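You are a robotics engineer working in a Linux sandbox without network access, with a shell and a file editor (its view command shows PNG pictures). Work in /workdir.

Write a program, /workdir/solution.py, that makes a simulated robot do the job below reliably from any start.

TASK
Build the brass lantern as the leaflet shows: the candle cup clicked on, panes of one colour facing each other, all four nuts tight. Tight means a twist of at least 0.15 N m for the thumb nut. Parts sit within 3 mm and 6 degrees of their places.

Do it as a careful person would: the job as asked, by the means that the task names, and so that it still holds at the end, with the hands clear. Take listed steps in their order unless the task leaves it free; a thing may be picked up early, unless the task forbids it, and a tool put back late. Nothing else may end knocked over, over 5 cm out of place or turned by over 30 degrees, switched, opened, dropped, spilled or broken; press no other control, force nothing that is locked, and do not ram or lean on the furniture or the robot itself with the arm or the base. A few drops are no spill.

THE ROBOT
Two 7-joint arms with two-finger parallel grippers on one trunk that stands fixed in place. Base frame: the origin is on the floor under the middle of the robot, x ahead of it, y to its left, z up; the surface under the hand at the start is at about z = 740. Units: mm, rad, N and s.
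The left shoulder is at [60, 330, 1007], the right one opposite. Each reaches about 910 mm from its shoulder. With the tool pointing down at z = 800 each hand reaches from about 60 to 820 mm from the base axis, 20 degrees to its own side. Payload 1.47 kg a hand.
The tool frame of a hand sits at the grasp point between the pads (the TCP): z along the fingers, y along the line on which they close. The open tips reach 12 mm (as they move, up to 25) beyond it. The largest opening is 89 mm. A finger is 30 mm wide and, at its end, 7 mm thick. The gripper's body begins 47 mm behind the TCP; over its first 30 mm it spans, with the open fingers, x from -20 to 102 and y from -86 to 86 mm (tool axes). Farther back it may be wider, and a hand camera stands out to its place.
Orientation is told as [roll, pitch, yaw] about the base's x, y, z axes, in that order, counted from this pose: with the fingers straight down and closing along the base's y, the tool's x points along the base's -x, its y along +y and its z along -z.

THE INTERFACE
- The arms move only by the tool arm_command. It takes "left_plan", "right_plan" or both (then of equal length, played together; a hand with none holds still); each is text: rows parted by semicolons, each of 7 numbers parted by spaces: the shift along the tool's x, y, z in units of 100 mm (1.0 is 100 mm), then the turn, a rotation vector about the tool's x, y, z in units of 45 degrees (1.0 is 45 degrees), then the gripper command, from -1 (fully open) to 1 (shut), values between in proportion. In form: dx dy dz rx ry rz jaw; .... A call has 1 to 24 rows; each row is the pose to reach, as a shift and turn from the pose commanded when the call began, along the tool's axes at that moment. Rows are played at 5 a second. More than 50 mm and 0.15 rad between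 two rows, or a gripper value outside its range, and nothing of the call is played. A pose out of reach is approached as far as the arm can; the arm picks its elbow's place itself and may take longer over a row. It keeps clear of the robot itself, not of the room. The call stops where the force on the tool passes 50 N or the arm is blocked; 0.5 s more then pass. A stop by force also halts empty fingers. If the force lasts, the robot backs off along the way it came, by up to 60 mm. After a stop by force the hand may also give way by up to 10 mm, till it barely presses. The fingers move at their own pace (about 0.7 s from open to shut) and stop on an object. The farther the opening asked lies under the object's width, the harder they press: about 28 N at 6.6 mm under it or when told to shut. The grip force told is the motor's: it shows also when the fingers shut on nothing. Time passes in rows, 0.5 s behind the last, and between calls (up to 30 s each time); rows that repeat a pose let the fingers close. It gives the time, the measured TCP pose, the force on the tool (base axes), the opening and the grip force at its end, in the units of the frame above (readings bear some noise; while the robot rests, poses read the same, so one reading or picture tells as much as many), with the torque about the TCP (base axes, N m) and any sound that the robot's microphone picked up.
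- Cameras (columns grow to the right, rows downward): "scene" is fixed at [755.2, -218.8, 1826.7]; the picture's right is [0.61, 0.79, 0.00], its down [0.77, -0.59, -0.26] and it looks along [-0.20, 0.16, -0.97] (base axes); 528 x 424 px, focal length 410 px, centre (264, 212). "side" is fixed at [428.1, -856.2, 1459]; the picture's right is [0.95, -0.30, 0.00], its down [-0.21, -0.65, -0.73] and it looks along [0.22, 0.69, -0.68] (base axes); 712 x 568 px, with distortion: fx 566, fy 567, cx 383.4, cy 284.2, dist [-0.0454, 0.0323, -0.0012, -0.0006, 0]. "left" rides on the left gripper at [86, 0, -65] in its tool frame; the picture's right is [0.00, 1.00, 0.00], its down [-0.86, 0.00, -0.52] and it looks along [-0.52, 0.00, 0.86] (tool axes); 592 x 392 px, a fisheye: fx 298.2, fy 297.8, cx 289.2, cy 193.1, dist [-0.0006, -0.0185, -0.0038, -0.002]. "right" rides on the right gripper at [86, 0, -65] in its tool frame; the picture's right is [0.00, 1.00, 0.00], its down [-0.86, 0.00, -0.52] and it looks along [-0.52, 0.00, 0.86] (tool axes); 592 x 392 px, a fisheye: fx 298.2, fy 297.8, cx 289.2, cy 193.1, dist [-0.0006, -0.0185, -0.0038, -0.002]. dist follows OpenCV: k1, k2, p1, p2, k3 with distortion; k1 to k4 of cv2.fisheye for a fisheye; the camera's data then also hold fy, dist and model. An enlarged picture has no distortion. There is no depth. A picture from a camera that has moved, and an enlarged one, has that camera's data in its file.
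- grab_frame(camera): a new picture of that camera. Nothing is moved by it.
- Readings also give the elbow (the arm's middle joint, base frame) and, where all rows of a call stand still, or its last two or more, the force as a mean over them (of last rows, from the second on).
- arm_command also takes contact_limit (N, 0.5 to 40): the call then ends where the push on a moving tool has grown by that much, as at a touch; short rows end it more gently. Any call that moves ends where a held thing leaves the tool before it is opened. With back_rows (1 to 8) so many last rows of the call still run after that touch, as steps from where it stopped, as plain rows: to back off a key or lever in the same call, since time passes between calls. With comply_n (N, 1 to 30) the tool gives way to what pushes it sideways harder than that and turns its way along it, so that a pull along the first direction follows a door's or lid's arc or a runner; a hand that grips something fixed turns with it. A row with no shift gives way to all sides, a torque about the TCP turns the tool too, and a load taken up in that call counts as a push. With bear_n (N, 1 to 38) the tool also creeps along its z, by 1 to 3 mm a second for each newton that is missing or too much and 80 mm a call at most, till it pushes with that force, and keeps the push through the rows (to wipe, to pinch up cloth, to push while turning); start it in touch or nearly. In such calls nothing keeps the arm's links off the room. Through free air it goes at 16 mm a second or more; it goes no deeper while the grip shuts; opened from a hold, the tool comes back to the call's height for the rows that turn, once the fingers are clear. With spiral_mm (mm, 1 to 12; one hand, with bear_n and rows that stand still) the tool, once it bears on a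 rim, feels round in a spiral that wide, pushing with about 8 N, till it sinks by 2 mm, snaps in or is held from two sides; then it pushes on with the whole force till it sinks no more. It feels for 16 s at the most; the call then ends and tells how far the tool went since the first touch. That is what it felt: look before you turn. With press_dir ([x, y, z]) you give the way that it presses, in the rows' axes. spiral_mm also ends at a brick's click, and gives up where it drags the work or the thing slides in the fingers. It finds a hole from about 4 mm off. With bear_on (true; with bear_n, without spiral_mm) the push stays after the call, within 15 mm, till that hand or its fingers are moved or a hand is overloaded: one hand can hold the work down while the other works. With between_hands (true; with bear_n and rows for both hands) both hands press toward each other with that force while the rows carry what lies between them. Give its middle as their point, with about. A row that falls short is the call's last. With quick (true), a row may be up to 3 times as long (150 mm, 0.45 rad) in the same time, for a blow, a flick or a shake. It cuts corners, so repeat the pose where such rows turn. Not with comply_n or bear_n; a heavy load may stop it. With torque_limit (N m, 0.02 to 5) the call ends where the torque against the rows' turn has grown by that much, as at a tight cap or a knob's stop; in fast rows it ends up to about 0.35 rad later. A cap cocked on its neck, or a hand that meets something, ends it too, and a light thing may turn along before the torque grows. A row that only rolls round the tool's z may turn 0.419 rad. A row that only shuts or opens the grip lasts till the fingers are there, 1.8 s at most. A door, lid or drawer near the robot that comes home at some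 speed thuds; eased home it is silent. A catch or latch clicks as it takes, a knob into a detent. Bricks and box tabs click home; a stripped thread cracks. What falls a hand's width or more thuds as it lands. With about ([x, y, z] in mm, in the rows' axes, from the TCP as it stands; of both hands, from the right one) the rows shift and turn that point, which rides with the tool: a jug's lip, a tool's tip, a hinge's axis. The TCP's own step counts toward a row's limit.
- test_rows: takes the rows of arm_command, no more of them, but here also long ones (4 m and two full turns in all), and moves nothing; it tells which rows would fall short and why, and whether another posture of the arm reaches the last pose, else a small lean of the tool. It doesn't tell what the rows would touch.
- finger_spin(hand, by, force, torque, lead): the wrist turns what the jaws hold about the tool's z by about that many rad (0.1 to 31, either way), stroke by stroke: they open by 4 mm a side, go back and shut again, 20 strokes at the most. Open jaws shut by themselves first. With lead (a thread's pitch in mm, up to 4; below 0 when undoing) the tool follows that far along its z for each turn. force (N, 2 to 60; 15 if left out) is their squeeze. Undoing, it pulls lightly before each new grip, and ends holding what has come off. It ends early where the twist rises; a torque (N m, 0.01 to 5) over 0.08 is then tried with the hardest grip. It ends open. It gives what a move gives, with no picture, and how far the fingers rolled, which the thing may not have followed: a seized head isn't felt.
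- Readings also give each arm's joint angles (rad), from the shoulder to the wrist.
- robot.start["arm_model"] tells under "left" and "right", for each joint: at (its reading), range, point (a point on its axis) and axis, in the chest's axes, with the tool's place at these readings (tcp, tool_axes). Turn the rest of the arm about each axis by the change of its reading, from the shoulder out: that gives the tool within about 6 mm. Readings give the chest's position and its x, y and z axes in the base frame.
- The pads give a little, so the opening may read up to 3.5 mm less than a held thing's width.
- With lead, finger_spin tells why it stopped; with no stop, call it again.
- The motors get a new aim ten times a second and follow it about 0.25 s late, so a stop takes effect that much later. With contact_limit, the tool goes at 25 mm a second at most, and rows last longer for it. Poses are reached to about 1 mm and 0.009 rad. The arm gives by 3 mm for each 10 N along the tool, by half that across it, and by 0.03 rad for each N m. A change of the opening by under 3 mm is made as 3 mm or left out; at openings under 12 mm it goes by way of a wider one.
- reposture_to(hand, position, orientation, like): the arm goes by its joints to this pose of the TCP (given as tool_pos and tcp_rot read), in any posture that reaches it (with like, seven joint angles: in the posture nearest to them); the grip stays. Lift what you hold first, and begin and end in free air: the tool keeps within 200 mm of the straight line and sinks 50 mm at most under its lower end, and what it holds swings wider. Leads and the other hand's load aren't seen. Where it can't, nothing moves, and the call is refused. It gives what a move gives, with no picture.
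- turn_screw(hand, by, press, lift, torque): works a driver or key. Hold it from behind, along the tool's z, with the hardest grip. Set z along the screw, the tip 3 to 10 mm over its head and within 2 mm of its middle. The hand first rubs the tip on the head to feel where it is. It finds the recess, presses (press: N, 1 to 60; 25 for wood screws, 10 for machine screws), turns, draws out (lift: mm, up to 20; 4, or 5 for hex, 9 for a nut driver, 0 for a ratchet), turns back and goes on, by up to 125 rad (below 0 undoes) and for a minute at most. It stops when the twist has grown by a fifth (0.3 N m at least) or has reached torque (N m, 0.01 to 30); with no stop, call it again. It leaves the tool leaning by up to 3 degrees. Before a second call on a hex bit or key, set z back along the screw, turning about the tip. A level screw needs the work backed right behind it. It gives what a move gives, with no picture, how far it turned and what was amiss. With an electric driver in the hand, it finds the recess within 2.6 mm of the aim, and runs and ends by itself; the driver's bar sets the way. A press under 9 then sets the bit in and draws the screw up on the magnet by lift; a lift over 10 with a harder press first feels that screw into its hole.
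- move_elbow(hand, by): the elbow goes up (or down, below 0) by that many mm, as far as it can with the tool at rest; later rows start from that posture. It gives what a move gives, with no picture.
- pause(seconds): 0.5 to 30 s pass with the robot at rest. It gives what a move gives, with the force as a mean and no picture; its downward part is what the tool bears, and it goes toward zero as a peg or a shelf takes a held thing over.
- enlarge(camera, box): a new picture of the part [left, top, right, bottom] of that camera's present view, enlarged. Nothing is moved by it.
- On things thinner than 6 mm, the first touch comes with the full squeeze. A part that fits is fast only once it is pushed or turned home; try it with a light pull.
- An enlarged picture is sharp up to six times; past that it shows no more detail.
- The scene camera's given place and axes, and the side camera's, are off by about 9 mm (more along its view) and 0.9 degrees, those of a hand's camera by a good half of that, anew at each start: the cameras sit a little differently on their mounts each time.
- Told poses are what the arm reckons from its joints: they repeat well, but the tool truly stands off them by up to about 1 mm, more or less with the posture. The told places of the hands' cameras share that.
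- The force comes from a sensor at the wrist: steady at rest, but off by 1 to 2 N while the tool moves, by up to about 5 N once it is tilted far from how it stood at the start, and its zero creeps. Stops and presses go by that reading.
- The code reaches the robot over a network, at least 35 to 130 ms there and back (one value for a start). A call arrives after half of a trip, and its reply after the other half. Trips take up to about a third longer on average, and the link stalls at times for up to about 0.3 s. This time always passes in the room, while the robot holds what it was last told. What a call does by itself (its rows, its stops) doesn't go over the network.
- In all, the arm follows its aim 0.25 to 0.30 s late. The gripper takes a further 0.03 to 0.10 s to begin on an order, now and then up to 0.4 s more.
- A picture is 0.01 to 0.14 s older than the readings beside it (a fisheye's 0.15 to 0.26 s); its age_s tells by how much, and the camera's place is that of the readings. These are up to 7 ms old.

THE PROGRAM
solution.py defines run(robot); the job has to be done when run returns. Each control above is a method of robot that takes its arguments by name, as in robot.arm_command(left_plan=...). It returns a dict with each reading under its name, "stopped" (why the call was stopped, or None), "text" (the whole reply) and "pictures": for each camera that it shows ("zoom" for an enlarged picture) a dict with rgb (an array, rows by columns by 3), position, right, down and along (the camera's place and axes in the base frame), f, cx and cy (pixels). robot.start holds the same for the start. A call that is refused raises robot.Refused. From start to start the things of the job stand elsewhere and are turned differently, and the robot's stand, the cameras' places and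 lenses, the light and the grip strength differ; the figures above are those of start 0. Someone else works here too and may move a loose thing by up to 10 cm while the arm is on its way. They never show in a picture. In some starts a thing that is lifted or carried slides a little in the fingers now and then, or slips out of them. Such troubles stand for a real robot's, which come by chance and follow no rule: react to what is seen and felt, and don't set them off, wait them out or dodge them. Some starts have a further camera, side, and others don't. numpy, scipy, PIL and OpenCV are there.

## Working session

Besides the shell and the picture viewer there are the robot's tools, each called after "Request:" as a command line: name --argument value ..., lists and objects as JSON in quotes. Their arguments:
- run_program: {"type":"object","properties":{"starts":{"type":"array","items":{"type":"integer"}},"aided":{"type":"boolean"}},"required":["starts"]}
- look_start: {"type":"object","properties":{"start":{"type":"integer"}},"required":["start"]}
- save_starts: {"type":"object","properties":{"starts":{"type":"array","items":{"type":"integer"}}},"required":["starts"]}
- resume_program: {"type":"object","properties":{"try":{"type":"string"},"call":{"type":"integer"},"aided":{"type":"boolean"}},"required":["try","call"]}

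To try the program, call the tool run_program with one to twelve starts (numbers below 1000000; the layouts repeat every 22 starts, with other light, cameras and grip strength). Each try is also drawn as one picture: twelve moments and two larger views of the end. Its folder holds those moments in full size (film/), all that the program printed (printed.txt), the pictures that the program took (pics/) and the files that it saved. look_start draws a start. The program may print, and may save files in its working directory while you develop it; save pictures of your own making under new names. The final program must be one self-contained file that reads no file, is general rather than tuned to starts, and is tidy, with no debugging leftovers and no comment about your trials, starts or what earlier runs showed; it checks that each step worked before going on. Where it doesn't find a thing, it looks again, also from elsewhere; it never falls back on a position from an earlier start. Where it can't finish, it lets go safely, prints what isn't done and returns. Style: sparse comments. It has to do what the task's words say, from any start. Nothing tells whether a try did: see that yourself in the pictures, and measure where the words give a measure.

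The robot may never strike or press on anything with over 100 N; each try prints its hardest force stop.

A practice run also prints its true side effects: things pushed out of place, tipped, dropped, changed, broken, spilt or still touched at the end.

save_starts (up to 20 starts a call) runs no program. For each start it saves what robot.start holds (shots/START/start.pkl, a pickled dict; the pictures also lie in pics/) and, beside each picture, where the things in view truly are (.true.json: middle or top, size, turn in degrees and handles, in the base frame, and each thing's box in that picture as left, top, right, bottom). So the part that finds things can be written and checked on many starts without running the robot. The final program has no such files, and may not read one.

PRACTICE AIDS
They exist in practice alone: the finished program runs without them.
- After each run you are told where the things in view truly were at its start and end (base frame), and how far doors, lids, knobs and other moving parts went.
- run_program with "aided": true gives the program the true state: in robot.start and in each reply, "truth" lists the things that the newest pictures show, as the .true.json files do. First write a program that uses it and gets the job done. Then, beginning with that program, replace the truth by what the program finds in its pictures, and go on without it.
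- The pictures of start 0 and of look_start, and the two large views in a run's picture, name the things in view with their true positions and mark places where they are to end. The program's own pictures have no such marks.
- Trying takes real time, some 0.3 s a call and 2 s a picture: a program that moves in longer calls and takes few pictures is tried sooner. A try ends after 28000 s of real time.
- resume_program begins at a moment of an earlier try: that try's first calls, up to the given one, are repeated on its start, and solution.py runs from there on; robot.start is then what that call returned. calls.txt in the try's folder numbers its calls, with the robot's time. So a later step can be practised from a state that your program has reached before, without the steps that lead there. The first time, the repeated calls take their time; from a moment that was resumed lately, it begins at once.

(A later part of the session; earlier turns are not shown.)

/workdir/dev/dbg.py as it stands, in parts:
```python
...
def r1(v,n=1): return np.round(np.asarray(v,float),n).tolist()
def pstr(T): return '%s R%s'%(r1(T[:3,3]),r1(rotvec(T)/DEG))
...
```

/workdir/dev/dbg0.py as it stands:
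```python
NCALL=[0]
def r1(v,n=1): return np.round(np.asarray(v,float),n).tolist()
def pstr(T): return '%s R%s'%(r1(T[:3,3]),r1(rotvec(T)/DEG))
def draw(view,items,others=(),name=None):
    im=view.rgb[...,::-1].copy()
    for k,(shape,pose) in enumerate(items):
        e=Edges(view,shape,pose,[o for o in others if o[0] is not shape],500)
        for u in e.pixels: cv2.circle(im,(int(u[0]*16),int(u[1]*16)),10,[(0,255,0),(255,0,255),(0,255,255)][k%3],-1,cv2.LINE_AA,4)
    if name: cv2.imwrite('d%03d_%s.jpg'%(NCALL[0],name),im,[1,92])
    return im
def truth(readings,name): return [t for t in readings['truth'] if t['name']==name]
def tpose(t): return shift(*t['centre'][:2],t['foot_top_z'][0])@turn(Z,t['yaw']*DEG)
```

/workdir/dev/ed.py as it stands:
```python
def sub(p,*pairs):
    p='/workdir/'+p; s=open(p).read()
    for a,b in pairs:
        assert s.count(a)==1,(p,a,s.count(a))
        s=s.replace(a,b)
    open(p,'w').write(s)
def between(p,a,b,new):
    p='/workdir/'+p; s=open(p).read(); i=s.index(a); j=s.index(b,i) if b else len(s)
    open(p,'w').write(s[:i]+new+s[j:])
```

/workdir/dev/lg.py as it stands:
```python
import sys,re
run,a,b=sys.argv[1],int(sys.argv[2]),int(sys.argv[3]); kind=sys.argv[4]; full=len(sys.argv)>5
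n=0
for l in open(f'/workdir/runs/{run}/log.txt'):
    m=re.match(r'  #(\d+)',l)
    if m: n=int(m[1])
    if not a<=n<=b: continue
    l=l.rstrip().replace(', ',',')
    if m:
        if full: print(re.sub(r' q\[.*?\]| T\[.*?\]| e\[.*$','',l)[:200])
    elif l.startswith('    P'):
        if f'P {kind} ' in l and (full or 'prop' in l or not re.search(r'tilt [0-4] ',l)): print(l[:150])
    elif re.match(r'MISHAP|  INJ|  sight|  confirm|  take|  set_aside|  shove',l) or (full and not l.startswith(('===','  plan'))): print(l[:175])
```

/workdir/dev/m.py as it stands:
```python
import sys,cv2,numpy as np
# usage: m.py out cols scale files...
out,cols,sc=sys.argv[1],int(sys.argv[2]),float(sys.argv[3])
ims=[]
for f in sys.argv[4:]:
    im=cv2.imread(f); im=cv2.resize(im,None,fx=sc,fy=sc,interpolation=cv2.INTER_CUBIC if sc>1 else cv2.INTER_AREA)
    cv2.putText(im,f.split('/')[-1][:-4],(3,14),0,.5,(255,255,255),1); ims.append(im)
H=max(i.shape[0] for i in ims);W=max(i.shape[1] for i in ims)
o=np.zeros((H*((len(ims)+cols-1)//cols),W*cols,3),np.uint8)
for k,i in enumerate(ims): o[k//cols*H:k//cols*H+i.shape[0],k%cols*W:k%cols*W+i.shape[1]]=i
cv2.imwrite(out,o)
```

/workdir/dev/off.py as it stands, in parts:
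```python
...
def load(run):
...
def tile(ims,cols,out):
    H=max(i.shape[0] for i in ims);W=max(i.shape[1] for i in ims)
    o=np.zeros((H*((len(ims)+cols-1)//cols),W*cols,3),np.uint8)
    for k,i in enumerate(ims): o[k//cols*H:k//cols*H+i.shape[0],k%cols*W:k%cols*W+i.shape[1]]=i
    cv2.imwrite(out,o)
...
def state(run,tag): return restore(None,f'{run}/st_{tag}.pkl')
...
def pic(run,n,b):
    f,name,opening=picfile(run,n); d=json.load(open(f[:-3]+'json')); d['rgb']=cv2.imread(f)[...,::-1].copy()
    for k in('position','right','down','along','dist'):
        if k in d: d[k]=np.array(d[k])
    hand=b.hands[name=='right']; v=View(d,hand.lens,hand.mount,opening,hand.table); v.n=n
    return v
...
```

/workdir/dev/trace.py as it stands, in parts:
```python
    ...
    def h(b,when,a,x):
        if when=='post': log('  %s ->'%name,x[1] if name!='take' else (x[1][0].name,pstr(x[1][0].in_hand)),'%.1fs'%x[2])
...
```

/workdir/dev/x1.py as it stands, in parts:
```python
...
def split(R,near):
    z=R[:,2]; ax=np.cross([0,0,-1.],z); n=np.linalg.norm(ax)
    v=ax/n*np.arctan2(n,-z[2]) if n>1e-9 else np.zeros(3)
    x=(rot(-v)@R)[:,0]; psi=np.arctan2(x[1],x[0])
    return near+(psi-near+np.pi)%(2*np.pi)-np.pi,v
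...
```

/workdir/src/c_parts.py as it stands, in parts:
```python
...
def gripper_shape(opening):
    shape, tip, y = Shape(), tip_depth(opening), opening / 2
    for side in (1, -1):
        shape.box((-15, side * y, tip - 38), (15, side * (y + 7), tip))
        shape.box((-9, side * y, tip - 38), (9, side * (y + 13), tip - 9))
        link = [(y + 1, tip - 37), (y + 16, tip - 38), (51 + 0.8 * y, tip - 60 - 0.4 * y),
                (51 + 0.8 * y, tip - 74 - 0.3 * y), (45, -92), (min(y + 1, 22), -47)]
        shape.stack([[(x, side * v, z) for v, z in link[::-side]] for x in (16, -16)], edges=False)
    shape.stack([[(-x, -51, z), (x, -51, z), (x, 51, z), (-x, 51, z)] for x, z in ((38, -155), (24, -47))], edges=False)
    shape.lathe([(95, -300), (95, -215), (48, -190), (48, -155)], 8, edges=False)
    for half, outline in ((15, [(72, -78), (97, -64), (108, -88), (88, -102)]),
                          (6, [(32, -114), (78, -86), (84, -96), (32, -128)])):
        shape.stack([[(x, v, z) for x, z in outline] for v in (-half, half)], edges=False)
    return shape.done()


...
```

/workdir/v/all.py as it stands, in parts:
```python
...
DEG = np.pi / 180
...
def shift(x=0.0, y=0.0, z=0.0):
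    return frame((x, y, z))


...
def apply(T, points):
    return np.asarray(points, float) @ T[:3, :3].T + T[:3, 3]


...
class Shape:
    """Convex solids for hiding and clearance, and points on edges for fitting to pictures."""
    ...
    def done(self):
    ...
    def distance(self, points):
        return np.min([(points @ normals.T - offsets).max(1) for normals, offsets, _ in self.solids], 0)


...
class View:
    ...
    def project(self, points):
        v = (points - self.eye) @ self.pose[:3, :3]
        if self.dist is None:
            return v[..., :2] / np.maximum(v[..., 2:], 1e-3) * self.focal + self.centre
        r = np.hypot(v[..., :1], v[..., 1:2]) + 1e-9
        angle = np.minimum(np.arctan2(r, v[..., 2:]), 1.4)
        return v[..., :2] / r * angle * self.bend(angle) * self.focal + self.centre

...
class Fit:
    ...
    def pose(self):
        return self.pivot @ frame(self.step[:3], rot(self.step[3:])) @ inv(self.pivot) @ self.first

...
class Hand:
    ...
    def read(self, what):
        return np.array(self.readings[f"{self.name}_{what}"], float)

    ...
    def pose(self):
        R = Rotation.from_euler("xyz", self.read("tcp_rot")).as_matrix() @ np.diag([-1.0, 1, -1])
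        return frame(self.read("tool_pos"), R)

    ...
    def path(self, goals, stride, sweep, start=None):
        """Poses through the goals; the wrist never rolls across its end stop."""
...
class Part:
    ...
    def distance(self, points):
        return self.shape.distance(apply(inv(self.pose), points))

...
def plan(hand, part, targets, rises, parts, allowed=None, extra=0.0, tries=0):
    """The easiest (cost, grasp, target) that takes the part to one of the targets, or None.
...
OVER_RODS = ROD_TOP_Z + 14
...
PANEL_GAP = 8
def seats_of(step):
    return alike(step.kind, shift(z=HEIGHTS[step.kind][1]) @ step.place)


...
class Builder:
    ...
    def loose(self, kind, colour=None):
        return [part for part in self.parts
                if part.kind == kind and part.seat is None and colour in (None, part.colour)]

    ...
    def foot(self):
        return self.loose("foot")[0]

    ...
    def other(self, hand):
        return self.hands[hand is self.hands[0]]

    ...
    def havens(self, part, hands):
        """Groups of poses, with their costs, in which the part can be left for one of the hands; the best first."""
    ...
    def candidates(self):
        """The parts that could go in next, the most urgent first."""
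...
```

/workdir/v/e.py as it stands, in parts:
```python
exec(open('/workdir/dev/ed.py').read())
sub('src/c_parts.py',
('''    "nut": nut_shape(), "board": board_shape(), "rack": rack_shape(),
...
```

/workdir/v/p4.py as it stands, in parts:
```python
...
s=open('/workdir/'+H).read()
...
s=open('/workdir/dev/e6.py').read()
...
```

```bash
cd /workdir; python3 - <<'E'
import sys; sys.path.insert(0,'dev')
from ed import sub
sub('src/c_parts.py',("for v, z in link[::-side]] for x in (16, -16)]","for v, z in link[::-side]] for x in (-16, 16)]"))
E
cat > v/a.py <<'E'
exec(open('/workdir/dev/off.py').read())
for o in (0,13,30,43,89): print(o,len(gripper_shape(o).solids),[(r1(s[2].min(0),0),r1(s[2].max(0),0)) for s in gripper_shape(o).solids[2:3]], [float(s.distance(c).max().round(1)) for s in [gripper_shape(o)] for _,_,c in s.solids])
import json
ims=[]
for run in ['020_start47','020_start44']:
  st=pickle.load(open(f'/workdir/runs/{run}/st_sec0.pkl','rb'))
  if not os.path.exists(f'/workdir/runs/{run}/pics/000_side.json'): continue
  d=json.load(open(f'/workdir/runs/{run}/pics/000_side.json')); print(d.keys())
print(os.listdir('/workdir/runs/020_start47/film'))
E
python3 v/a.py
```

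```text
0 12 [([-16.0, 1.0, -92.0], [16.0, 51.0, -13.0])] [0.0, 0.0, 0.0, 0.0, 0.0, 0.0, 0.0, 0.0, 0.0, 0.0, 0.0, -0.0]
13 12 [([-16.0, 8.0, -92.0], [16.0, 56.0, -12.0])] [0.0, 0.0, 0.0, 0.0, 0.0, 0.0, 0.0, 0.0, 0.0, 0.0, 0.0, -0.0]
30 12 [([-16.0, 16.0, -92.0], [16.0, 63.0, -12.0])] [0.0, 0.0, 0.0, 0.0, 0.0, 0.0, 0.0, 0.0, 0.0, 0.0, 0.0, -0.0]
43 12 [([-16.0, 22.0, -92.0], [16.0, 68.0, -13.0])] [0.0, 0.0, 0.0, 0.0, 0.0, 0.0, 0.0, 0.0, 0.0, 0.0, 0.0, -0.0]
89 12 [([-16.0, 22.0, -92.0], [16.0, 87.0, -25.0])] [0.0, 0.0, 0.0, 0.0, 0.0, 0.0, 0.0, 0.0, 0.0, 0.0, 0.0, -0.0]
dict_keys(['position', 'right', 'down', 'along', 'f', 'cx', 'cy', 'fy', 'dist', 'model', 'age_s'])
dict_keys(['position', 'right', 'down', 'along', 'f', 'cx', 'cy', 'fy', 'dist', 'model', 'age_s'])
['01_41s.png', '08_885s.png', '09_1043s.png', '03_152s.png', '00_0s.png', '02_86s.png', '05_330s.png', '11_1393s.png', '10_1221s.png', '06_464s.png', '07_642s.png', '04_228s.png']
```

```bash
cd /workdir; cat > v/a.py <<'E'
exec(open('/workdir/dev/off.py').read())
import re
run='020_start48'; ims=[]
rows=[l.split() for l in open(f'/workdir/runs/{run}/views.txt')]
for tag in ['fit2','fit7','fit11','fit16']:
    b=state(run,tag); n=ST['n']; 
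    w=[h for h in b.hands if h.role=='working'][0]; o=b.other(w)
    m=[int(r[0]) for r in rows if int(r[0])<=n and r[1]==o.name][-1]
    v=pic(run,m,b); im=v.rgb[...,::-1].copy(); print(tag,n,m,w.name,w.opening,im.shape)
    for _,_,c in gripper_shape(round(w.opening)).solids:
        cv2.polylines(im,[cv2.convexHull((v.project(apply(w.pose,c))*16).astype(np.int32))],True,(0,255,0),1,cv2.LINE_AA,4)
    ims.append(im)
tile(ims,4,'/workdir/v/o.jpg')
E
python3 v/a.py
```

```text
fit2 118 118 right 36.4 (592, 592, 3)
fit7 273 273 right 18.8 (592, 592, 3)
fit11 371 371 left 18.8 (592, 592, 3)
fit16 511 511 right 40.5 (592, 592, 3)/workdir/v/a.py:11: RuntimeWarning: invalid value encountered in cast
  cv2.polylines(im,[cv2.convexHull((v.project(apply(w.pose,c))*16).astype(np.int32))],True,(0,255,0),1,cv2.LINE_AA,4)
```

View /workdir/v/o.jpg

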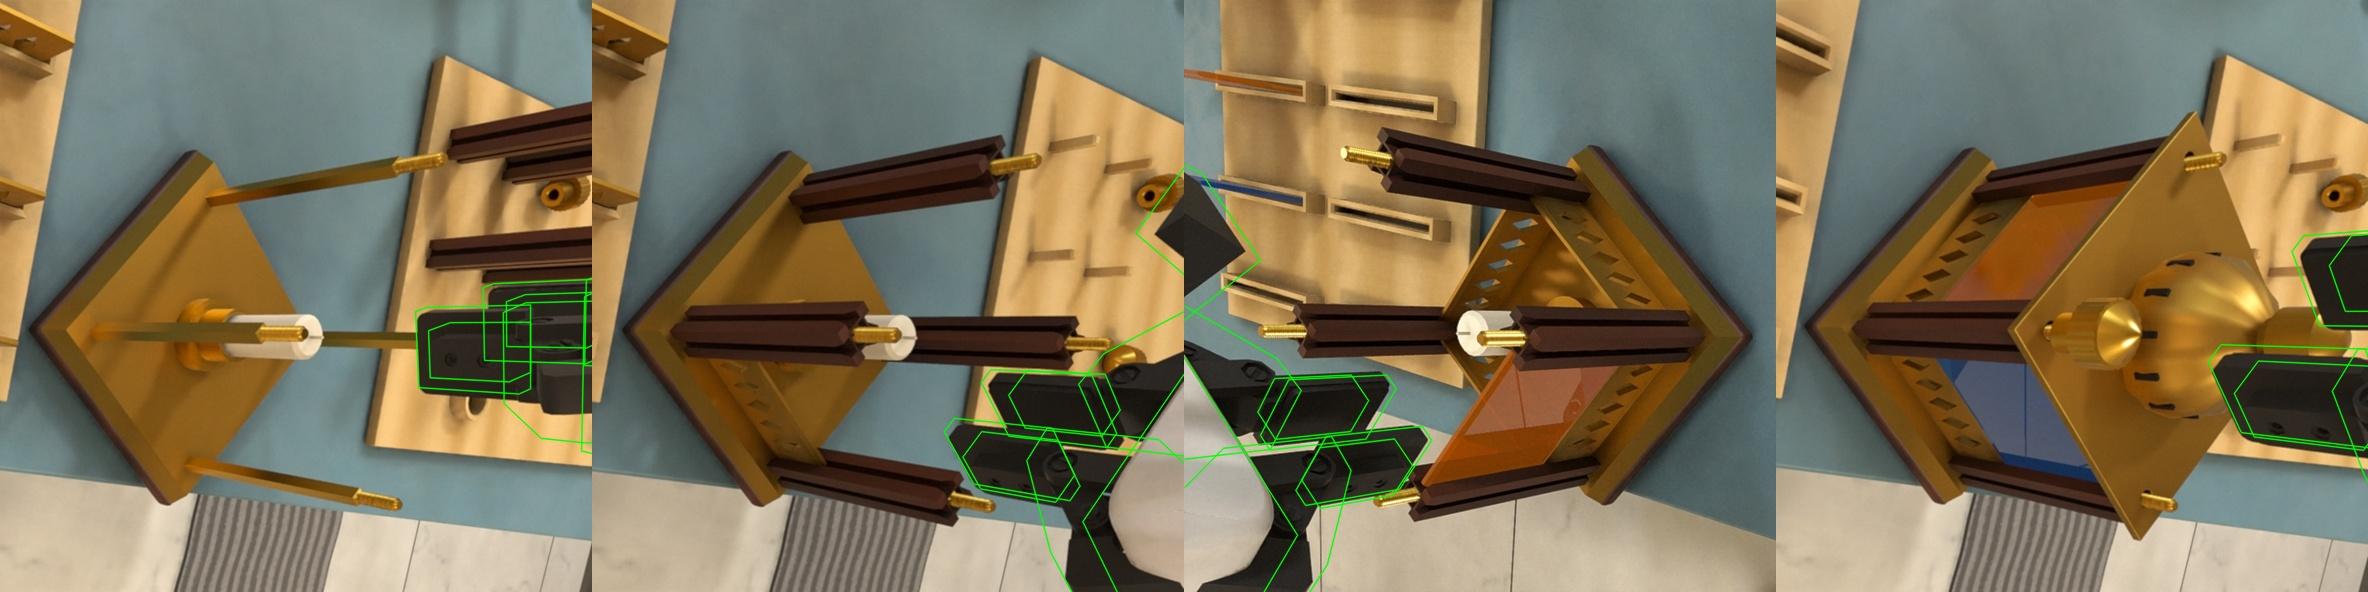

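```bash
cd /workdir; cat > dev/t34.py <<'E'
exec(open('/workdir/dev/off.py').read())
for run in sys.argv[1:]:
    out=[]
    for k in range(19):
        try: b=state(run,'fit%d'%k)
        except FileNotFoundError: continue
        for p in b.built:
            if p.kind=='nut': p.rise=0
            p.fast=True
        if not b.undone: continue
        b.tries=0; b.search=lambda v:None; res=[]
        for part in b.candidates()[:4]:
            if part.seat is not None: continue
            step=next(s for s in b.due if s.colour==part.colour); seats=seats_of(step); gap=PANEL_GAP*(part.kind=='panel'); base=b.foot.pose@shift(z=gap)
            ways=[plan(h,part,[base@s for s in seats],(OVER_RODS-seats[0][2,3]-gap,),b.parts,allowed=from_above if part.kind=='nut' else lambda poses:poses[:,2,2]<-0.7) for h in b.hands]
            c=min([w[0] for w in ways if w],default=None)
            if c is None and part.kind=='nut':
                for g in filter(None,b.havens(part,b.hands)):
                    ws=[plan(h,part,[a for a,_ in g],(28,),b.parts,extra=[c for _,c in g]) for h in b.hands]
                    c=min([w[0] for w in ws if w],default=None); res.append('h'); break
            res.append('X' if c is None else '%.1f'%c)
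            if c is not None: break
        out.append(step.kind[:4]+':'+'/'.join(res))
    print(run,' '.join(out),flush=True)
E
(python3 dev/t34.py 019_start{22,24,26,35} > v/o1.txt &  python3 dev/t34.py 019_start{36,39} 020_start{47,48} > v/o2.txt; wait); cat v/o1.txt v/o2.txt
```

```text
019_start22 cup:0.1 cand:0.1 post:0.0 post:0.0 post:0.0 post:0.0 pane:0.2 pane:0.2 pane:0.4 pane:0.4 pane:0.1 pane:0.2 pane:0.1 pane:0.4 roof:0.1 nut:h/X/h/1.7 nut:h/1.7 nut:h/1.8 nut:h/2.2
019_start24 cup:0.1 cand:0.4 post:0.1 post:0.0 post:0.0 post:0.0 pane:0.2 pane:0.3 pane:0.2 pane:0.3 pane:0.2 pane:0.1 pane:0.2 pane:0.2 roof:0.2 nut:h/X/h/2.2 nut:h/2.2 nut:h/1.8 nut:h/X
019_start26 cup:0.1 cand:0.0 post:0.0 post:0.0 post:0.0 post:0.0 pane:0.2 pane:0.2 pane:0.6 pane:0.5 pane:0.1 pane:0.2 pane:0.1 pane:X roof:0.2 nut:h/1.8 nut:h/2.2 nut:h/X/h/X nut:h/X
019_start35 cup:0.1 cand:0.0 post:0.0 post:0.0 post:0.0 post:0.0 pane:0.2 pane:0.2 pane:0.3 pane:0.3 pane:0.1 pane:0.2 pane:0.1 pane:0.3 roof:0.1 nut:h/1.8 nut:0.0 nut:h/1.8 nut:h/X
019_start36 cup:0.1 cand:0.0 post:0.0 post:0.1 post:0.0 post:0.0 pane:0.3 pane:0.2 pane:0.3 pane:0.4 pane:0.1 pane:0.2 pane:0.1 pane:0.4 roof:0.2 nut:h/1.8 nut:h/2.1 nut:h/X/h/X nut:h/X
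019_start39 cup:0.2 cand:0.0 post:0.0 post:0.1 post:X/0.0 post:0.0 pane:0.3 pane:0.2 pane:0.3 pane:0.3 pane:0.1 pane:0.2 pane:X/0.4 pane:X roof:0.1 nut:0.0 nut:0.3 nut:h/1.9 nut:h/2.1
020_start47 cup:0.1 cand:0.0 post:0.0 post:0.1 post:0.0 post:0.0 pane:0.3 pane:0.2 pane:0.3 pane:0.2 pane:0.1 pane:0.2 pane:0.1 pane:0.2 roof:0.1 nut:h/2.3 nut:0.1 nut:h/1.7 nut:h/1.6
020_start48 cup:0.1 cand:0.0 post:0.0 post:0.0 post:0.0 post:X pane:0.2 pane:0.2 pane:0.6 pane:0.5 pane:0.1 pane:0.2 pane:0.1 pane:X roof:0.2 nut:h/1.8 nut:h/2.1 nut:h/1.8 nut:h/X
```

```bash
cd /workdir; cat > v/a.py <<'E'
exec(open('/workdir/dev/off.py').read())
for run,k in (('019_start26',13),('020_start48',13),('020_start48',5),('019_start39',13)):
    b=state(run,'fit%d'%k); b.tries=0; b.search=lambda v:None
    for part in b.candidates():
        print(run,k,part.kind,r1(part.middle),'tilt',r1(np.arccos(part.pose[2,2])/DEG),part.propped,'foot',pstr(b.foot.pose))
        step=next(s for s in b.due if s.colour==part.colour); seats=seats_of(step); base=b.foot.pose
        for h in b.hands:
            print('  ',h.name,[ (w and round(w[0],2)) for w in [plan(h,part,[base@s for s in seats],(OVER_RODS-seats[0][2,3],),ps,allowed=lambda poses:poses[:,2,2]<-0.7) for ps in (b.parts,[p for p in b.parts if p.seat is None],[p for p in b.parts if p.seat is not None])]])
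E
python3 v/a.py; grep -A3 "STEP 13" runs/019_start26/log.txt | cut -c1-260;  grep -A4 "STEP 13" runs/020_start48/log.txt | cut -c1-260
```

```text
019_start26 13 pane [744.9, 226.1, 785.0] tilt 0.0 False foot [567.6, -59.3, 741.0] R[-0.1, -0.3, 53.2]
   left [None, np.float64(1.34), None]
   right [None, None, None]
020_start48 13 pane [742.0, 223.9, 784.8] tilt 3.3 False foot [567.7, -60.1, 741.5] R[-0.0, 0.0, 53.3]
   left [None, np.float64(1.74), None]
   right [None, None, None]
020_start48 5 post [755.1, -331.1, 758.7] tilt 93.5 False foot [568.3, -60.2, 740.5] R[0.2, -0.0, 53.4]
   left [None, None, None]
   right [None, None, None]
019_start39 13 pane [555.5, 165.8, 746.2] tilt 84.2 False foot [574.0, 23.9, 740.2] R[-0.2, -0.0, 64.1]
   left [None, None, None]
   right [None, None, None]
STEP 13 fit_next ()
=== saved fit13 call 283 time 518.2 real 639 cpu 50 rss 469
  plan left pane [744.9, 226.1, 785.0] None 0.1s
  plan right pane [744.9, 226.1, 785.0] None 0.0s
STEP 13 fit_next ()
=== saved fit13 call 427 time 857.6 real 1027 cpu 82 rss 516
  plan left pane [742.0, 223.9, 784.8] None 0.0s
  plan right pane [742.0, 223.9, 784.8] None 0.0s
  !! take the pane can't be taken to its place
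```

```bash
cd /workdir; cat > v/a.py <<'E'
exec(open('/workdir/dev/off.py').read())
G=gripper_shape
@lru_cache(None)
def G0(o):
    s=Shape(); s.solids=[x for i,x in enumerate(G(o).solids) if i not in (2,5)]; s.rows=[]; return s.done()
for run,k in (('019_start22',15),('019_start24',18),('019_start26',17),('019_start35',18),('019_start36',17),('020_start48',18)):
    b=state(run,'fit%d'%k); b.tries=0; b.search=lambda v:None
    for part in b.loose('nut'):
        out=[]
        for gripper_shape in (G0,G):
            r=[]
            for g in filter(None,b.havens(part,b.hands)):
                ws=[plan(h,part,[a for a,_ in g],(28,),b.parts,extra=[c for _,c in g]) for h in b.hands]
                r.append(min([round(float(w[0]),1) for w in ws if w],default=None))
            out.append(r)
        print(run,k,r1(part.middle,0),'axis',r1(part.pose[:3,2]),out)
E
python3 v/a.py
```

```text
019_start22 15 [623.0, -550.0, 753.0] axis [-0.1, -1.0, -0.0] [[1.8, 0.1, 0.1], [1.8, 0.1, 0.1]]
019_start22 15 [798.0, -394.0, 754.0] axis [-0.9, 0.5, 0.0] [[2.2, 0.3, 0.3], [2.2, 0.3, 0.3]]
019_start22 15 [549.0, -535.0, 752.0] axis [-1.0, -0.2, -0.0] [[None, 1.2, 1.2], [None, 1.2, 1.2]]
019_start22 15 [636.0, -332.0, 763.0] axis [0.2, 1.0, 0.0] [[1.7, 0.1, 0.1], [1.7, 0.1, 0.1]]
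019_start24 18 [865.0, -270.0, 752.0] axis [-0.0, 1.0, 0.0] [[None, 1.9, 1.9], [None, 1.9, 1.9]]
019_start26 17 [725.0, -383.0, 762.0] axis [0.4, -0.9, 0.0] [[None, 0.1, 0.1], [None, 0.1, 0.1]]
019_start26 17 [570.0, -627.0, 754.0] axis [0.2, -0.6, -0.8] [[None, 0.8, 0.8], [None, 0.8, 0.8]]
019_start35 18 [669.0, -493.0, 753.0] axis [-0.2, -0.6, -0.8] [[None, 0.9, 0.8], [None, 0.9, 0.8]]
019_start36 17 [800.0, -275.0, 754.0] axis [0.4, -0.4, -0.8] [[None, None, None], [None, None, None]]
019_start36 17 [891.0, -304.0, 752.0] axis [0.8, -0.5, 0.0] [[None, 1.6, 1.6], [None, 1.6, 1.6]]
020_start48 18 [728.0, -382.0, 762.0] axis [0.4, -0.9, -0.0] [[None, 0.1, 0.1], [None, 0.1, 0.1]]
```

```bash
cd /workdir; grep -h -E "sight nut \[8[3-9]|sight nut \[9" runs/01[4-9]*/log.txt runs/020*/log.txt | cut -c1-100; echo; grep -E "P (nut|cup|candle|post|pane|panel|roof).*\[(8[3-9].|9..)\." runs/019*/log.txt runs/020*/log.txt | cut -c1-110 | sort -u | head -30; grep -E "MISHAP|sight nut" runs/019_start36/log.txt | cut -c1-120
```

```text
  sight nut [866.4, -285.9, 752.8] R[1.8, -126.0, -127.0] scores [0.53, 0.54, 0.36, 0.38] 
  sight nut [876.7, -295.4, 751.8] R[81.5, 44.9, 45.0] scores [0.34, 0.32, 0.31, 0.24] 
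  sight nut [840.8, -453.2, 753.1] R[54.4, 88.2, 88.6] scores [0.64, 0.64, 0.64, 0.4] 

runs/019_start24/log.txt:    P nut brass  [865.2, -269.6, 752.3] 0.51 tilt 90 
runs/019_start25/log.txt:    P nut brass  [885.8, -248.5, 752.9] 0.41 tilt 143 
runs/019_start25/log.txt:    P nut brass  [887.7, -292.9, 754.4] 0.44 tilt 144 
runs/019_start25/log.txt:    P nut brass  [896.2, -231.3, 752.6] 0.46 tilt 91 
runs/019_start36/log.txt:    P nut brass  [890.7, -304.2, 751.8] 0.41 tilt 90 
runs/020_start44/log.txt:    P candle white  [848.1, 87.6, 749.6] 0.45 tilt 90 truth d[274.1, 160.6, -44.4] ya
runs/020_start44/log.txt:    P candle white  [848.7, -82.3, 752.0] 0.40 tilt 89 truth d[274.7, -9.3, -42.0] ya
runs/020_start44/log.txt:    P panel brass  [607.1, 38.4, 944.7] 0.51 tilt 23 truth d[-0.9, -4.6, 20.7] yaw 69
runs/020_start44/log.txt:    P panel brass  [619.4, 77.1, 924.3] 0.51 tilt 23 truth d[-0.6, -3.9, 21.3] yaw 76
runs/020_start44/log.txt:    P panel brass  [629.2, 115.3, 903.9] 0.51 tilt 23 truth d[-0.8, -3.7, 20.9] yaw 7
runs/020_start44/log.txt:    P panel brass  [635.9, 154.7, 904.0] 0.51 tilt 23 truth d[-0.1, -4.3, 21.0] yaw 7
runs/020_start44/log.txt:    P panel brass  [640.8, 194.6, 904.6] 0.51 tilt 23 truth d[-0.2, -4.4, 20.6] yaw 8
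runs/020_start45/log.txt:    P candle white  [891.7, -189.6, 748.6] 0.44 tilt 90 truth d[286.7, -26.6, -30.4] 
runs/020_start45/log.txt:    P cup brass propped [901.3, -283.7, 762.0] 0.44 tilt 86 truth d[357.3, -128.7, -0
runs/020_start45/log.txt:    P cup brass propped [901.3, -283.7, 762.0] 0.44 tilt 86 truth d[358.3, -131.7, -0
runs/020_start46/log.txt:    P nut brass  [865.8, -269.5, 752.3] 0.51 tilt 90 
runs/020_start47/log.txt:    P nut brass  [855.3, -445.5, 752.6] 0.55 tilt 90 
runs/020_start51/log.txt:    P pane orange  [576.1, 26.6, 976.7] 0.98 tilt 25 truth d[-0.9, -1.4, -3.3] yaw -1
runs/020_start51/log.txt:    P pane orange  [576.3, 27.3, 976.1] 0.98 tilt 25 truth d[-0.7, -1.7, -3.9] yaw -1
runs/020_start51/log.txt:    P pane orange  [576.4, 26.9, 976.1] 0.98 tilt 25 truth d[-0.6, -2.1, -3.9] yaw -1
runs/020_start51/log.txt:    P pane orange  [576.5, 26.8, 975.7] 0.98 tilt 25 truth d[-0.5, -1.2, -3.3] yaw -1
runs/020_start51/log.txt:    P pane orange  [576.7, 27.3, 976.3] 0.98 tilt 25 truth d[-0.3, -0.7, -3.7] yaw -1
runs/020_start51/log.txt:    P pane orange  [576.9, 27.0, 975.9] 0.98 tilt 25 truth d[-0.1, -1.0, -3.1] yaw -1
runs/020_start51/log.txt:    P pane orange  [577.0, 26.7, 976.4] 0.98 tilt 25 truth d[-0.0, -1.3, -3.6] yaw -1
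runs/020_start51/log.txt:    P pane orange  [577.0, 26.9, 975.9] 0.98 tilt 25 truth d[-0.0, -1.1, -3.1] yaw -1
runs/020_start51/log.txt:    P pane orange  [577.1, 27.0, 976.3] 0.98 tilt 25 truth d[0.1, -1.0, -3.7] yaw -11
runs/020_start51/log.txt:    P pane orange  [577.4, 26.5, 976.2] 0.98 tilt 25 truth d[-0.6, -1.5, -3.8] yaw -1
  sight nut [661.2, -365.6, 762.9] R[85.7, -32.8, -32.7] scores [0.46, 0.46, 0.46, 0.29] 
  sight nut [650.0, -383.8, 749.8] R[0.0, -0.3, 0.0] scores [0.77, 0.77, 0.4, 0.39] 
  sight nut [649.9, -383.5, 749.7] R[0.0, -0.3, 0.0] scores [0.78, 0.78, 0.4, 0.36] 
  sight nut [654.9, -299.6, 762.4] R[41.9, 100.9, 100.8] scores [0.57, 0.57, 0.57, 0.24] 
  sight nut [673.7, -323.6, 749.9] R[-0.1, -0.2, 0.0] scores [0.65, 0.65, 0.31, 0.35] 
  sight nut [673.9, -323.4, 749.8] R[-0.0, -0.3, 0.0] scores [0.67, 0.67, 0.32, 0.35] 
  sight nut [876.7, -295.4, 751.8] R[81.5, 44.9, 45.0] scores [0.34, 0.32, 0.31, 0.24] 
MISHAP 420 try 1 the nut is not where it was
  sight nut [564.7, -488.3, 762.2] R[19.0, -115.3, -118.7] scores [0.66, 0.65, 0.18, 0.21] 
  sight nut [564.5, -488.0, 761.9] R[19.1, -115.0, -118.8] scores [0.58, 0.58, 0.25, 0.31] 
  sight nut [589.9, -444.0, 749.8] R[0.3, 0.2, -150.2] scores [0.76, 0.75, 0.45, 0.42] 
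  sight nut [793.2, -266.4, 767.9] R[132.6, 56.8, 18.3] scores [0.63, 0.64, 0.63, 0.27] 
  sight nut [793.2, -266.8, 767.7] R[133.2, 55.1, 18.7] scores [0.59, 0.61, 0.59, 0.6] 
  sight nut [696.5, -333.8, 762.7] R[0.3, 127.5, 126.8] scores [0.6, 0.6, 0.59, 0.59] 
  sight nut [698.2, -317.9, 749.9] R[-0.1, -0.3, 0.0] scores [0.68, 0.68, 0.33, 0.35] 
  sight nut [698.2, -317.7, 749.8] R[-0.1, -0.2, 0.0] scores [0.69, 0.69, 0.33, 0.34] 
MISHAP 511 try 1 the nut didn't go in
MISHAP 517 try 2 the nut didn't go in
MISHAP 523 try 3 the nut didn't go in
  sight nut [621.3, -318.3, 749.8] R[-0.3, -0.2, 0.0] scores [0.48, 0.48, 0.25, 0.27] 
MISHAP 544 try 4 the nut didn't go in
```

```bash
cd /workdir; python3 dev/m.py v/o.jpg 3 1 runs/020_start50/d224_load0.jpg runs/020_start50/d229_load0.jpg runs/020_start50/d254_load0.jpg; grep -E "rack score|load score|feel ->" runs/020_start50/log.txt | tail -58 | head -30 | cut -c1-150; grep -E "^  #2[2-5].*contact_limit" runs/020_start50/log.txt | cut -c1-140; grep "P rack" runs/020_start50/log.txt
```

```text
  feel -> 15.45049779205264 1.9s
  load score [0.76, 0.64] step [1.17, 0.01, 1.99] [-0.0, -0.7, 0.04] doubt [1.23, 0.13, 1.29] [0.23, 1.4, 0.21]
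  rack score 0.57 step [-0.0, 0.1, 0.2] [-0.01, 0.0, 0.01] doubt [0.05, 0.28, 0.1]
  feel -> 12.949695090878237 2.0s
  load score [0.8, 0.77] step [0.72, -0.02, -0.55] [-0.04, -0.16, -0.03] doubt [1.03, 0.13, 1.22] [0.23, 1.4, 0.21]
  rack score 0.57 step [0.2, -0.0, -0.0] [-0.01, 0.01, -0.01] doubt [0.04, 0.25, 0.1]
  feel -> 13.583816929154072 2.1s
  load score [0.79, 0.77] step [0.57, -0.01, -0.57] [-0.04, -0.14, -0.02] doubt [1.15, 0.13, 1.27] [0.23, 1.4, 0.21]
  rack score 0.57 step [-0.2, -0.0, -0.0] [-0.01, 0.01, -0.0] doubt [0.05, 0.25, 0.11]
  feel -> 15.793563128864232 1.8s
  load score [0.76, 0.72] step [0.13, -0.01, -1.95] [0.02, 0.25, -0.09] doubt [1.18, 0.13, 1.26] [0.22, 1.4, 0.21]
  rack score 0.58 step [0.0, 0.1, 0.1] [-0.01, 0.0, -0.02] doubt [0.04, 0.25, 0.1]
  feel -> 15.587023989208353 2.0s
  load score [0.71, 0.71] step [0.3, -0.0, 0.88] [-0.0, -0.27, 0.0] doubt [1.13, 0.13, 1.28] [0.23, 1.39, 0.21]
  rack score 0.57 step [-0.0, -0.3, -0.3] [-0.02, 0.01, 0.03] doubt [0.05, 0.24, 0.1]
  feel -> 15.59441487078883 1.7s
  load score [0.74, 0.73] step [0.91, 0.01, 1.39] [0.06, -0.56, -0.01] doubt [1.13, 0.13, 1.32] [0.22, 1.39, 0.21]
  rack score 0.61 step [-0.2, 0.2, 0.0] [-0.01, 0.0, -0.01] doubt [0.04, 0.24, 0.1]
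  feel -> 13.262999942414483 1.9s
  load score [0.7, 0.66] step [0.37, -0.01, -0.34] [-0.04, -0.08, -0.04] doubt [1.08, 0.13, 1.31] [0.22, 1.38, 0.2]
  rack score 0.57 step [0.1, 0.1, 0.2] [-0.01, 0.0, 0.0] doubt [0.04, 0.24, 0.11]
  feel -> 12.459336391563333 2.0s
  load score [0.71, 0.69] step [0.57, -0.0, 0.44] [-0.0, -0.13, -0.02] doubt [1.12, 0.13, 1.29] [0.22, 1.31, 0.19]
  rack score 0.57 step [0.2, -0.0, -0.0] [-0.01, 0.01, 0.02] doubt [0.04, 0.23, 0.11]
  feel -> 11.129926156347087 2.3s
  load score [0.74, 0.72] step [0.0, 0.0, -0.26] [-0.02, -0.13, 0.02] doubt [1.16, 0.13, 1.34] [0.23, 1.35, 0.2]
  rack score 0.60 step [0.0, -0.0, 0.0] [-0.01, 0.0, 0.01] doubt [0.04, 0.23, 0.11]
  feel -> 11.462312728159281 1.9s
  load score [0.68, 0.68] step [0.31, -0.01, -0.23] [0.07, -0.41, -0.07] doubt [0.95, 0.13, 1.09] [0.22, 1.0, 0.19]
  rack score 0.58 step [-0.0, -0.2, 0.1] [-0.0, -0.0, -0.01] doubt [0.04, 0.23, 0.11]
  #220 462s/552 l arm_c n8 {'contact_limit': 4} -> [539.3, 321.3, 810.3] F[0.0, 1.7, 2.3] T[0.17, 0.02, -0.02] op32.8/0.0 q[-0.5, 0.5, 0.2, 
  #226 472s/566 l arm_c n9 {'contact_limit': np.int64(7)} -> [537.3, 286.2, 796.3] F[-0.3, -0.3, 0.1] T[0.02, -0.05, -0.02] op3.2/19.3 q[0.2
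  #231 478s/573 l arm_c n9 {'contact_limit': np.int64(7)} -> [537.8, 286.4, 796.4] F[-0.5, -0.3, 0.0] T[0.0, -0.04, 0.0] op3.2/18.8 q[0.2, 0
  #236 485s/581 l arm_c n9 {'contact_limit': np.int64(7)} -> [537.7, 286.9, 797.1] F[-0.7, -1.2, 1.2] T[0.07, -0.05, -0.01] op3.2/19.1 q[0.2
  #241 491s/588 l arm_c n9 {'contact_limit': np.int64(7)} -> [537.2, 289.9, 799.4] F[-0.6, -0.4, -0.7] T[0.06, -0.08, -0.06] op3.2/19.3 q[0.
  #246 497s/596 l arm_c n9 {'contact_limit': np.int64(7)} -> [536.2, 290.3, 797.5] F[-0.4, -0.3, -0.5] T[0.02, -0.07, -0.03] op3.2/19.3 q[0.
  #251 503s/603 l arm_c n9 {'contact_limit': np.int64(7)} -> [538.9, 289.8, 798.3] F[-0.4, 0.0, -0.7] T[0.01, -0.08, -0.04] op3.2/19.6 q[0.2
  #256 510s/610 l arm_c n9 {'contact_limit': np.int64(7)} -> [537.8, 289.6, 797.6] F[-0.9, 0.0, 1.6] T[0.1, -0.04, 0.0] op3.2/19.2 q[0.2, 0.
    P rack wood  [638.8, 357.1, 751.5] 0.64 tilt 0 
    P rack wood  [638.8, 357.1, 751.5] 0.64 tilt 0 
    P rack wood  [638.7, 357.8, 751.5] 0.64 tilt 0 
```

View /workdir/v/o.jpg

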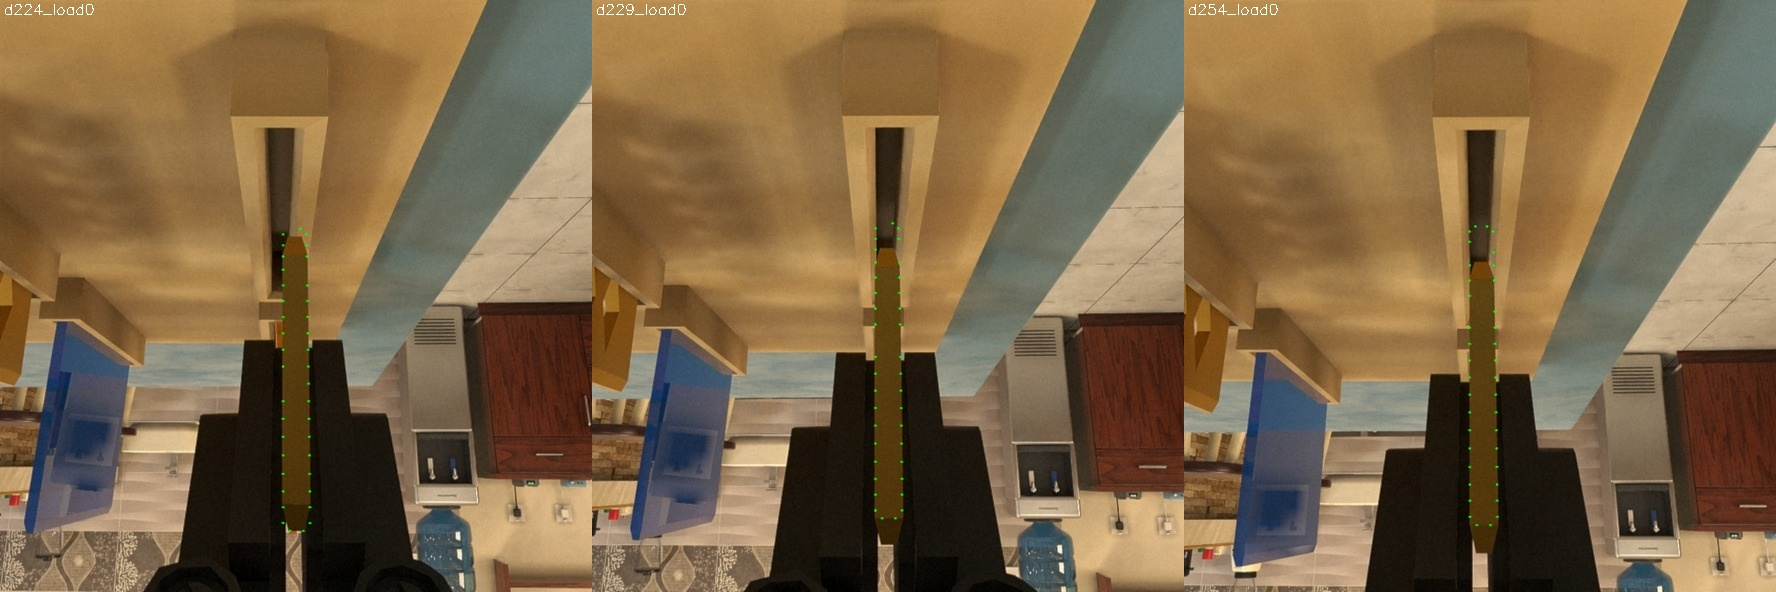

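```bash
cd /workdir; python3 dev/lg.py 020_start49 56 221 cup | cut -c1-170; python3 dev/lg.py 020_start49 78 85 cup f | grep -v "    P"| cut -c1-170; echo; python3 dev/lg.py 020_start46 56 149 cup | cut -c1-170;  python3 dev/lg.py 020_start45 497 560 pane f | grep -E "sight|take ->|score|feel|MISH"| cut -c1-150 | head -32
```

```text
    P cup brass propped [557.2,69.6,780.6] 0.52 tilt 179 truth d[-0.8,-0.4,3.6] yaw 167.0 tilt 180 z[764.0,791.0]
  sight cup [557.4,70.2,792.4] R[151.1,97.7,0.4] scores [0.57] truth d[-0.6,0.3,1.9] yaw 167.0 tilt 180 z[764.0,791.0]
  sight cup [556.4,70.8,790.6] R[-150.9,-97.6,-0.2] scores [0.74] truth d[-1.6,0.9,0.1] yaw 167.0 tilt 180 z[764.0,791.0]
  take -> ('right','[-2.2,0.0,16.9] R[58.1,-58.1,-75.7]') 24.7s
  set_aside -> None 48.0s
  sight cup [650.8,-315.8,768.5] R[-20.5,116.7,-116.5] scores [0.65] truth d[-0.6,0.5,0.5] yaw 20.0 tilt 90 z[745.0,790.0]
MISHAP 84 try 2 the fingers missed the cup
    P cup brass  [655.7,-329.0,770.0] 0.61 tilt 90 truth d[-0.3,0.0,2.0] yaw 20.0 tilt 90 z[745.0,790.0]
  sight cup [650.8,-315.9,768.8] R[89.1,15.6,15.5] scores [0.66] truth d[-0.6,0.4,0.8] yaw 20.0 tilt 90 z[745.0,790.0]
MISHAP 101 try 3 the fingers missed the cup
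    P cup brass  [654.8,-328.7,770.2] 0.47 tilt 90 truth d[-0.2,0.3,2.2] yaw 22.0 tilt 90 z[746.0,790.0]
  sight cup [649.2,-315.9,768.9] R[89.0,17.3,17.1] scores [0.66] truth d[-0.8,0.6,0.9] yaw 22.0 tilt 90 z[746.0,790.0]
MISHAP 118 try 4 the fingers missed the cup
    P cup brass  [654.5,-329.0,769.8] 0.37 tilt 90 truth d[-0.5,-0.0,1.8] yaw 22.0 tilt 90 z[745.0,790.0]
  sight cup [649.0,-316.0,768.7] R[89.0,17.3,17.2] scores [0.66] truth d[-0.9,0.5,0.7] yaw 22.0 tilt 90 z[745.0,790.0]
MISHAP 135 try 5 the fingers missed the cup
    P cup brass  [607.1,99.8,758.4] 0.53 tilt 90 truth d[-47.9,428.8,-9.6] yaw 22.0 tilt 90 z[745.0,790.0]
  sight cup [597.1,90.7,758.3] R[43.4,99.0,99.6] scores [0.07] truth d[-47.9,428.8,-9.6] yaw 22.0 tilt 90 z[745.0,790.0]
MISHAP 148 try 6 the cup is not where it was
    P cup brass  [653.3,-329.0,768.7] 0.20 tilt 91 truth d[-1.7,-0.0,0.7] yaw 22.0 tilt 90 z[745.0,790.0]
  sight cup [649.0,-316.2,768.8] R[89.0,17.3,17.3] scores [0.63] truth d[-0.9,0.3,0.7] yaw 22.0 tilt 90 z[745.0,790.0]
  take -> ('right','[-24.9,0.0,27.4] R[-96.5,74.0,-67.6]') 19.3s
  set_aside -> None 39.1s
  sight cup [649.4,-550.5,740.4] R[0.1,-0.2,134.9] scores [0.64] truth d[-0.6,0.5,0.9] yaw -148.0 tilt 0 z[740.0,767.0]
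  take -> ('right','[-1.7,-0.0,39.8] R[22.8,173.5,1.0]') 10.3s
  confirm cup [0.46] best 0.46 [-0.1,0.0,0.2] R[-0.0,-0.0,0.0] n [266,264] truth d[-1.6,0.1,0.2] yaw -49.0 tilt 0 z[764.0,791.0]
  #78 220s/236 r arm_c n24  -> [670.4,-369.6,831.1] F[-0.1,0.5,0.1] op42.2/0.0 
  sight cup [650.8,-315.8,768.5] R[-20.5,116.7,-116.5] scores [0.65] truth d[-0.6,0.5,0.5] yaw 20.0 tilt 90 z[745.0,790.0]
  #80 221s/239 r arm_c n2  -> [667.5,-360.7,818.5] F[0.0,0.3,-0.3] op42.2/0.1 
  #81 224s/241 r arm_c n8 {'contact_limit': 4} -> [660.5,-342.0,783.8] F[-0.1,-0.1,0.3] op42.2/0.1 
  feel -> -0.12239977042463754 2.2s
  #82 225s/243 r arm_c n1  -> [660.5,-342.1,783.8] F[-0.1,0.2,0.2] op37.1/23.6 
  #83 226s/244 r arm_c n1  -> [660.5,-342.1,783.8] F[0.0,0.4,0.4] op43.5/0.0 
  #84 228s/245 r arm_c n3  -> [669.8,-368.4,832.0] F[0.0,0.5,-0.4] op43.5/0.0 
  !! take the fingers missed the cup
  !! set_aside the fingers missed the cup
MISHAP 84 try 2 the fingers missed the cup
  #85 229s/246 r arm_c n4  -> [669.8,-368.0,867.3] F[-0.1,0.2,-0.1] op43.5/0.2 

    P cup brass  [540.5,-75.8,758.5] 0.70 tilt 89 truth d[-0.5,0.2,-0.5] yaw -8.0 tilt 90 z[739.0,780.0]
  sight cup [542.3,-62.6,759.5] R[89.7,-6.1,-6.0] scores [0.68] truth d[-0.5,0.0,0.5] yaw -8.0 tilt 90 z[739.0,780.0]
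MISHAP 69 try 2 the fingers missed the cup
    P cup brass  [542.3,-76.1,758.5] 0.48 tilt 90 truth d[-0.7,-0.1,-0.5] yaw -8.0 tilt 90 z[736.0,781.0]
  sight cup [543.8,-62.2,759.2] R[89.7,-6.1,-6.1] scores [0.72] truth d[-1.0,0.5,0.2] yaw -8.0 tilt 90 z[736.0,781.0]
MISHAP 87 try 3 the fingers missed the cup
    P cup brass  [541.6,-75.9,758.7] 0.38 tilt 90 truth d[-0.4,0.1,-0.3] yaw -8.0 tilt 90 z[736.0,781.0]
  sight cup [543.4,-62.1,759.1] R[89.7,-6.0,-6.0] scores [0.67] truth d[-0.4,0.6,0.1] yaw -8.0 tilt 90 z[736.0,781.0]
MISHAP 105 try 4 the fingers missed the cup
    P cup brass  [541.3,-75.9,758.9] 0.22 tilt 89 truth d[-0.7,0.1,-0.1] yaw -7.0 tilt 90 z[736.0,781.0]
  sight cup [542.6,-62.8,758.5] R[90.1,-5.8,-5.9] scores [0.63] truth d[-1.2,-0.2,-0.5] yaw -7.0 tilt 90 z[736.0,781.0]
  take -> ('right','[5.2,-0.0,35.5] R[-118.9,-91.2,43.3]') 18.8s
  set_aside -> None 43.4s
  sight cup [607.2,-330.7,749.2] R[0.2,0.2,-165.3] scores [0.61] truth d[-0.8,-0.7,0.7] yaw -176.0 tilt 0 z[749.0,776.0]
  take -> ('right','[-0.0,0.0,39.9] R[23.5,-178.5,-0.0]') 11.7s
  confirm cup [0.44,0.44] best 0.44 [-0.1,-0.0,0.2] R[-0.1,-0.0,-0.0] n [268,256] truth d[-1.4,-0.8,-0.0] yaw -149.0 tilt 0 z[764.0,791.0]
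  lantern [570.1,-0.0,740.4] R[-0.2,-0.2,44.0] score 0.48 step [-0.4,-0.4,0.3] [-0.25,-0.12,0.08] truth d[-1.1,0.7,0.1] yaw 44.0 tilt 0 z[740.0,892.0]
  sight pane [605.1,197.9,764.7] R[-81.7,-44.9,45.2] scores [0.81] truth d[-1.4,0.1,0.6] yaw -122.0 tilt 90 z[762.0,765.0]
  feel -> -0.3991600451902083 2.0s
  feel -> 4.7374051320619595 2.0s
  take -> ('right','[36.5,36.3,25.1] R[89.0,-15.8,15.9]') 17.4s
  load score [0.74,0.82] step [-0.31,-0.45,2.22] [0.78,1.57,0.75] doubt [0.15,0.1,0.18] [0.28,0.29,0.14]
  rack score 0.56 step [0.1,0.4,0.4] [-0.02,-0.02,0.36] doubt [0.24,0.18,0.12]
  feel -> 4.178127255585135 2.6s
  sight pane [552.8,351.4,793.2] R[69.3,69.3,-73.4] scores [0.66] truth d[0.2,-1.5,0.8] yaw -3.0 tilt 90 z[749.0,837.0]
  feel -> 0.3631326866476233 2.1s
  take -> ('right','[53.0,0.0,51.2] R[-0.0,-130.0,0.0]') 14.4s
  load score [0.81,0.77] step [1.7,-0.05,1.13] [-0.12,-0.84,-0.22] doubt [0.58,0.13,1.31] [0.17,1.23,0.13]
  rack score 0.64 step [0.8,0.6,-0.3] [-0.0,-0.01,-0.23] doubt [0.07,0.48,0.19]
  feel -> 12.747144335341583 2.2s
MISHAP 528 try 2 the pane met something on its way down
  take -> ('right','[54.1,-0.2,53.1] R[-0.3,-130.8,0.0]') 0.0s
  load score [0.8,0.85] step [-2.94,-0.01,-4.46] [-0.04,1.47,0.01] doubt [0.54,0.18,2.91] [0.21,3.84,0.15]
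  rack score 0.64 step [0.1,0.0,-0.3] [-0.0,-0.0,-0.08] doubt [0.07,0.45,0.18]
  feel -> 21.128506393854565 1.8s
MISHAP 533 try 3 the pane met something on its way down
  take -> ('right','[52.2,-0.1,47.2] R[-0.3,-129.4,0.1]') 0.0s
  load score [0.73,0.74] step [0.01,0.01,0.32] [0.03,-0.09,-0.0] doubt [0.22,0.13,1.2] [0.16,1.29,0.12]
  rack score 0.63 step [-0.6,-0.2,-0.2] [-0.0,-0.01,0.05] doubt [0.07,0.5,0.18]
  feel -> 19.70064638701783 1.6s
MISHAP 538 try 4 the pane met something on its way down
  take -> ('right','[52.1,-0.2,47.6] R[-0.3,-129.5,0.0]') 0.0s
  load score [0.81,0.76] step [0.19,0.0,3.0] [-0.02,-1.47,0.04] doubt [0.24,0.13,1.27] [0.16,1.25,0.13]
  rack score 0.68 step [0.6,1.4,0.4] [0.0,-0.0,-0.12] doubt [0.07,0.45,0.13]
  feel -> 17.081714656654157 1.9s
MISHAP 543 try 5 the pane met something on its way down
  take -> ('right','[51.4,-0.1,51.9] R[-0.3,-130.9,0.1]') 0.0s
  load score [0.82,0.79] step [0.05,-0.0,-0.56] [-0.02,-0.6,0.0] doubt [0.27,0.13,1.27] [0.16,1.23,0.13]
```

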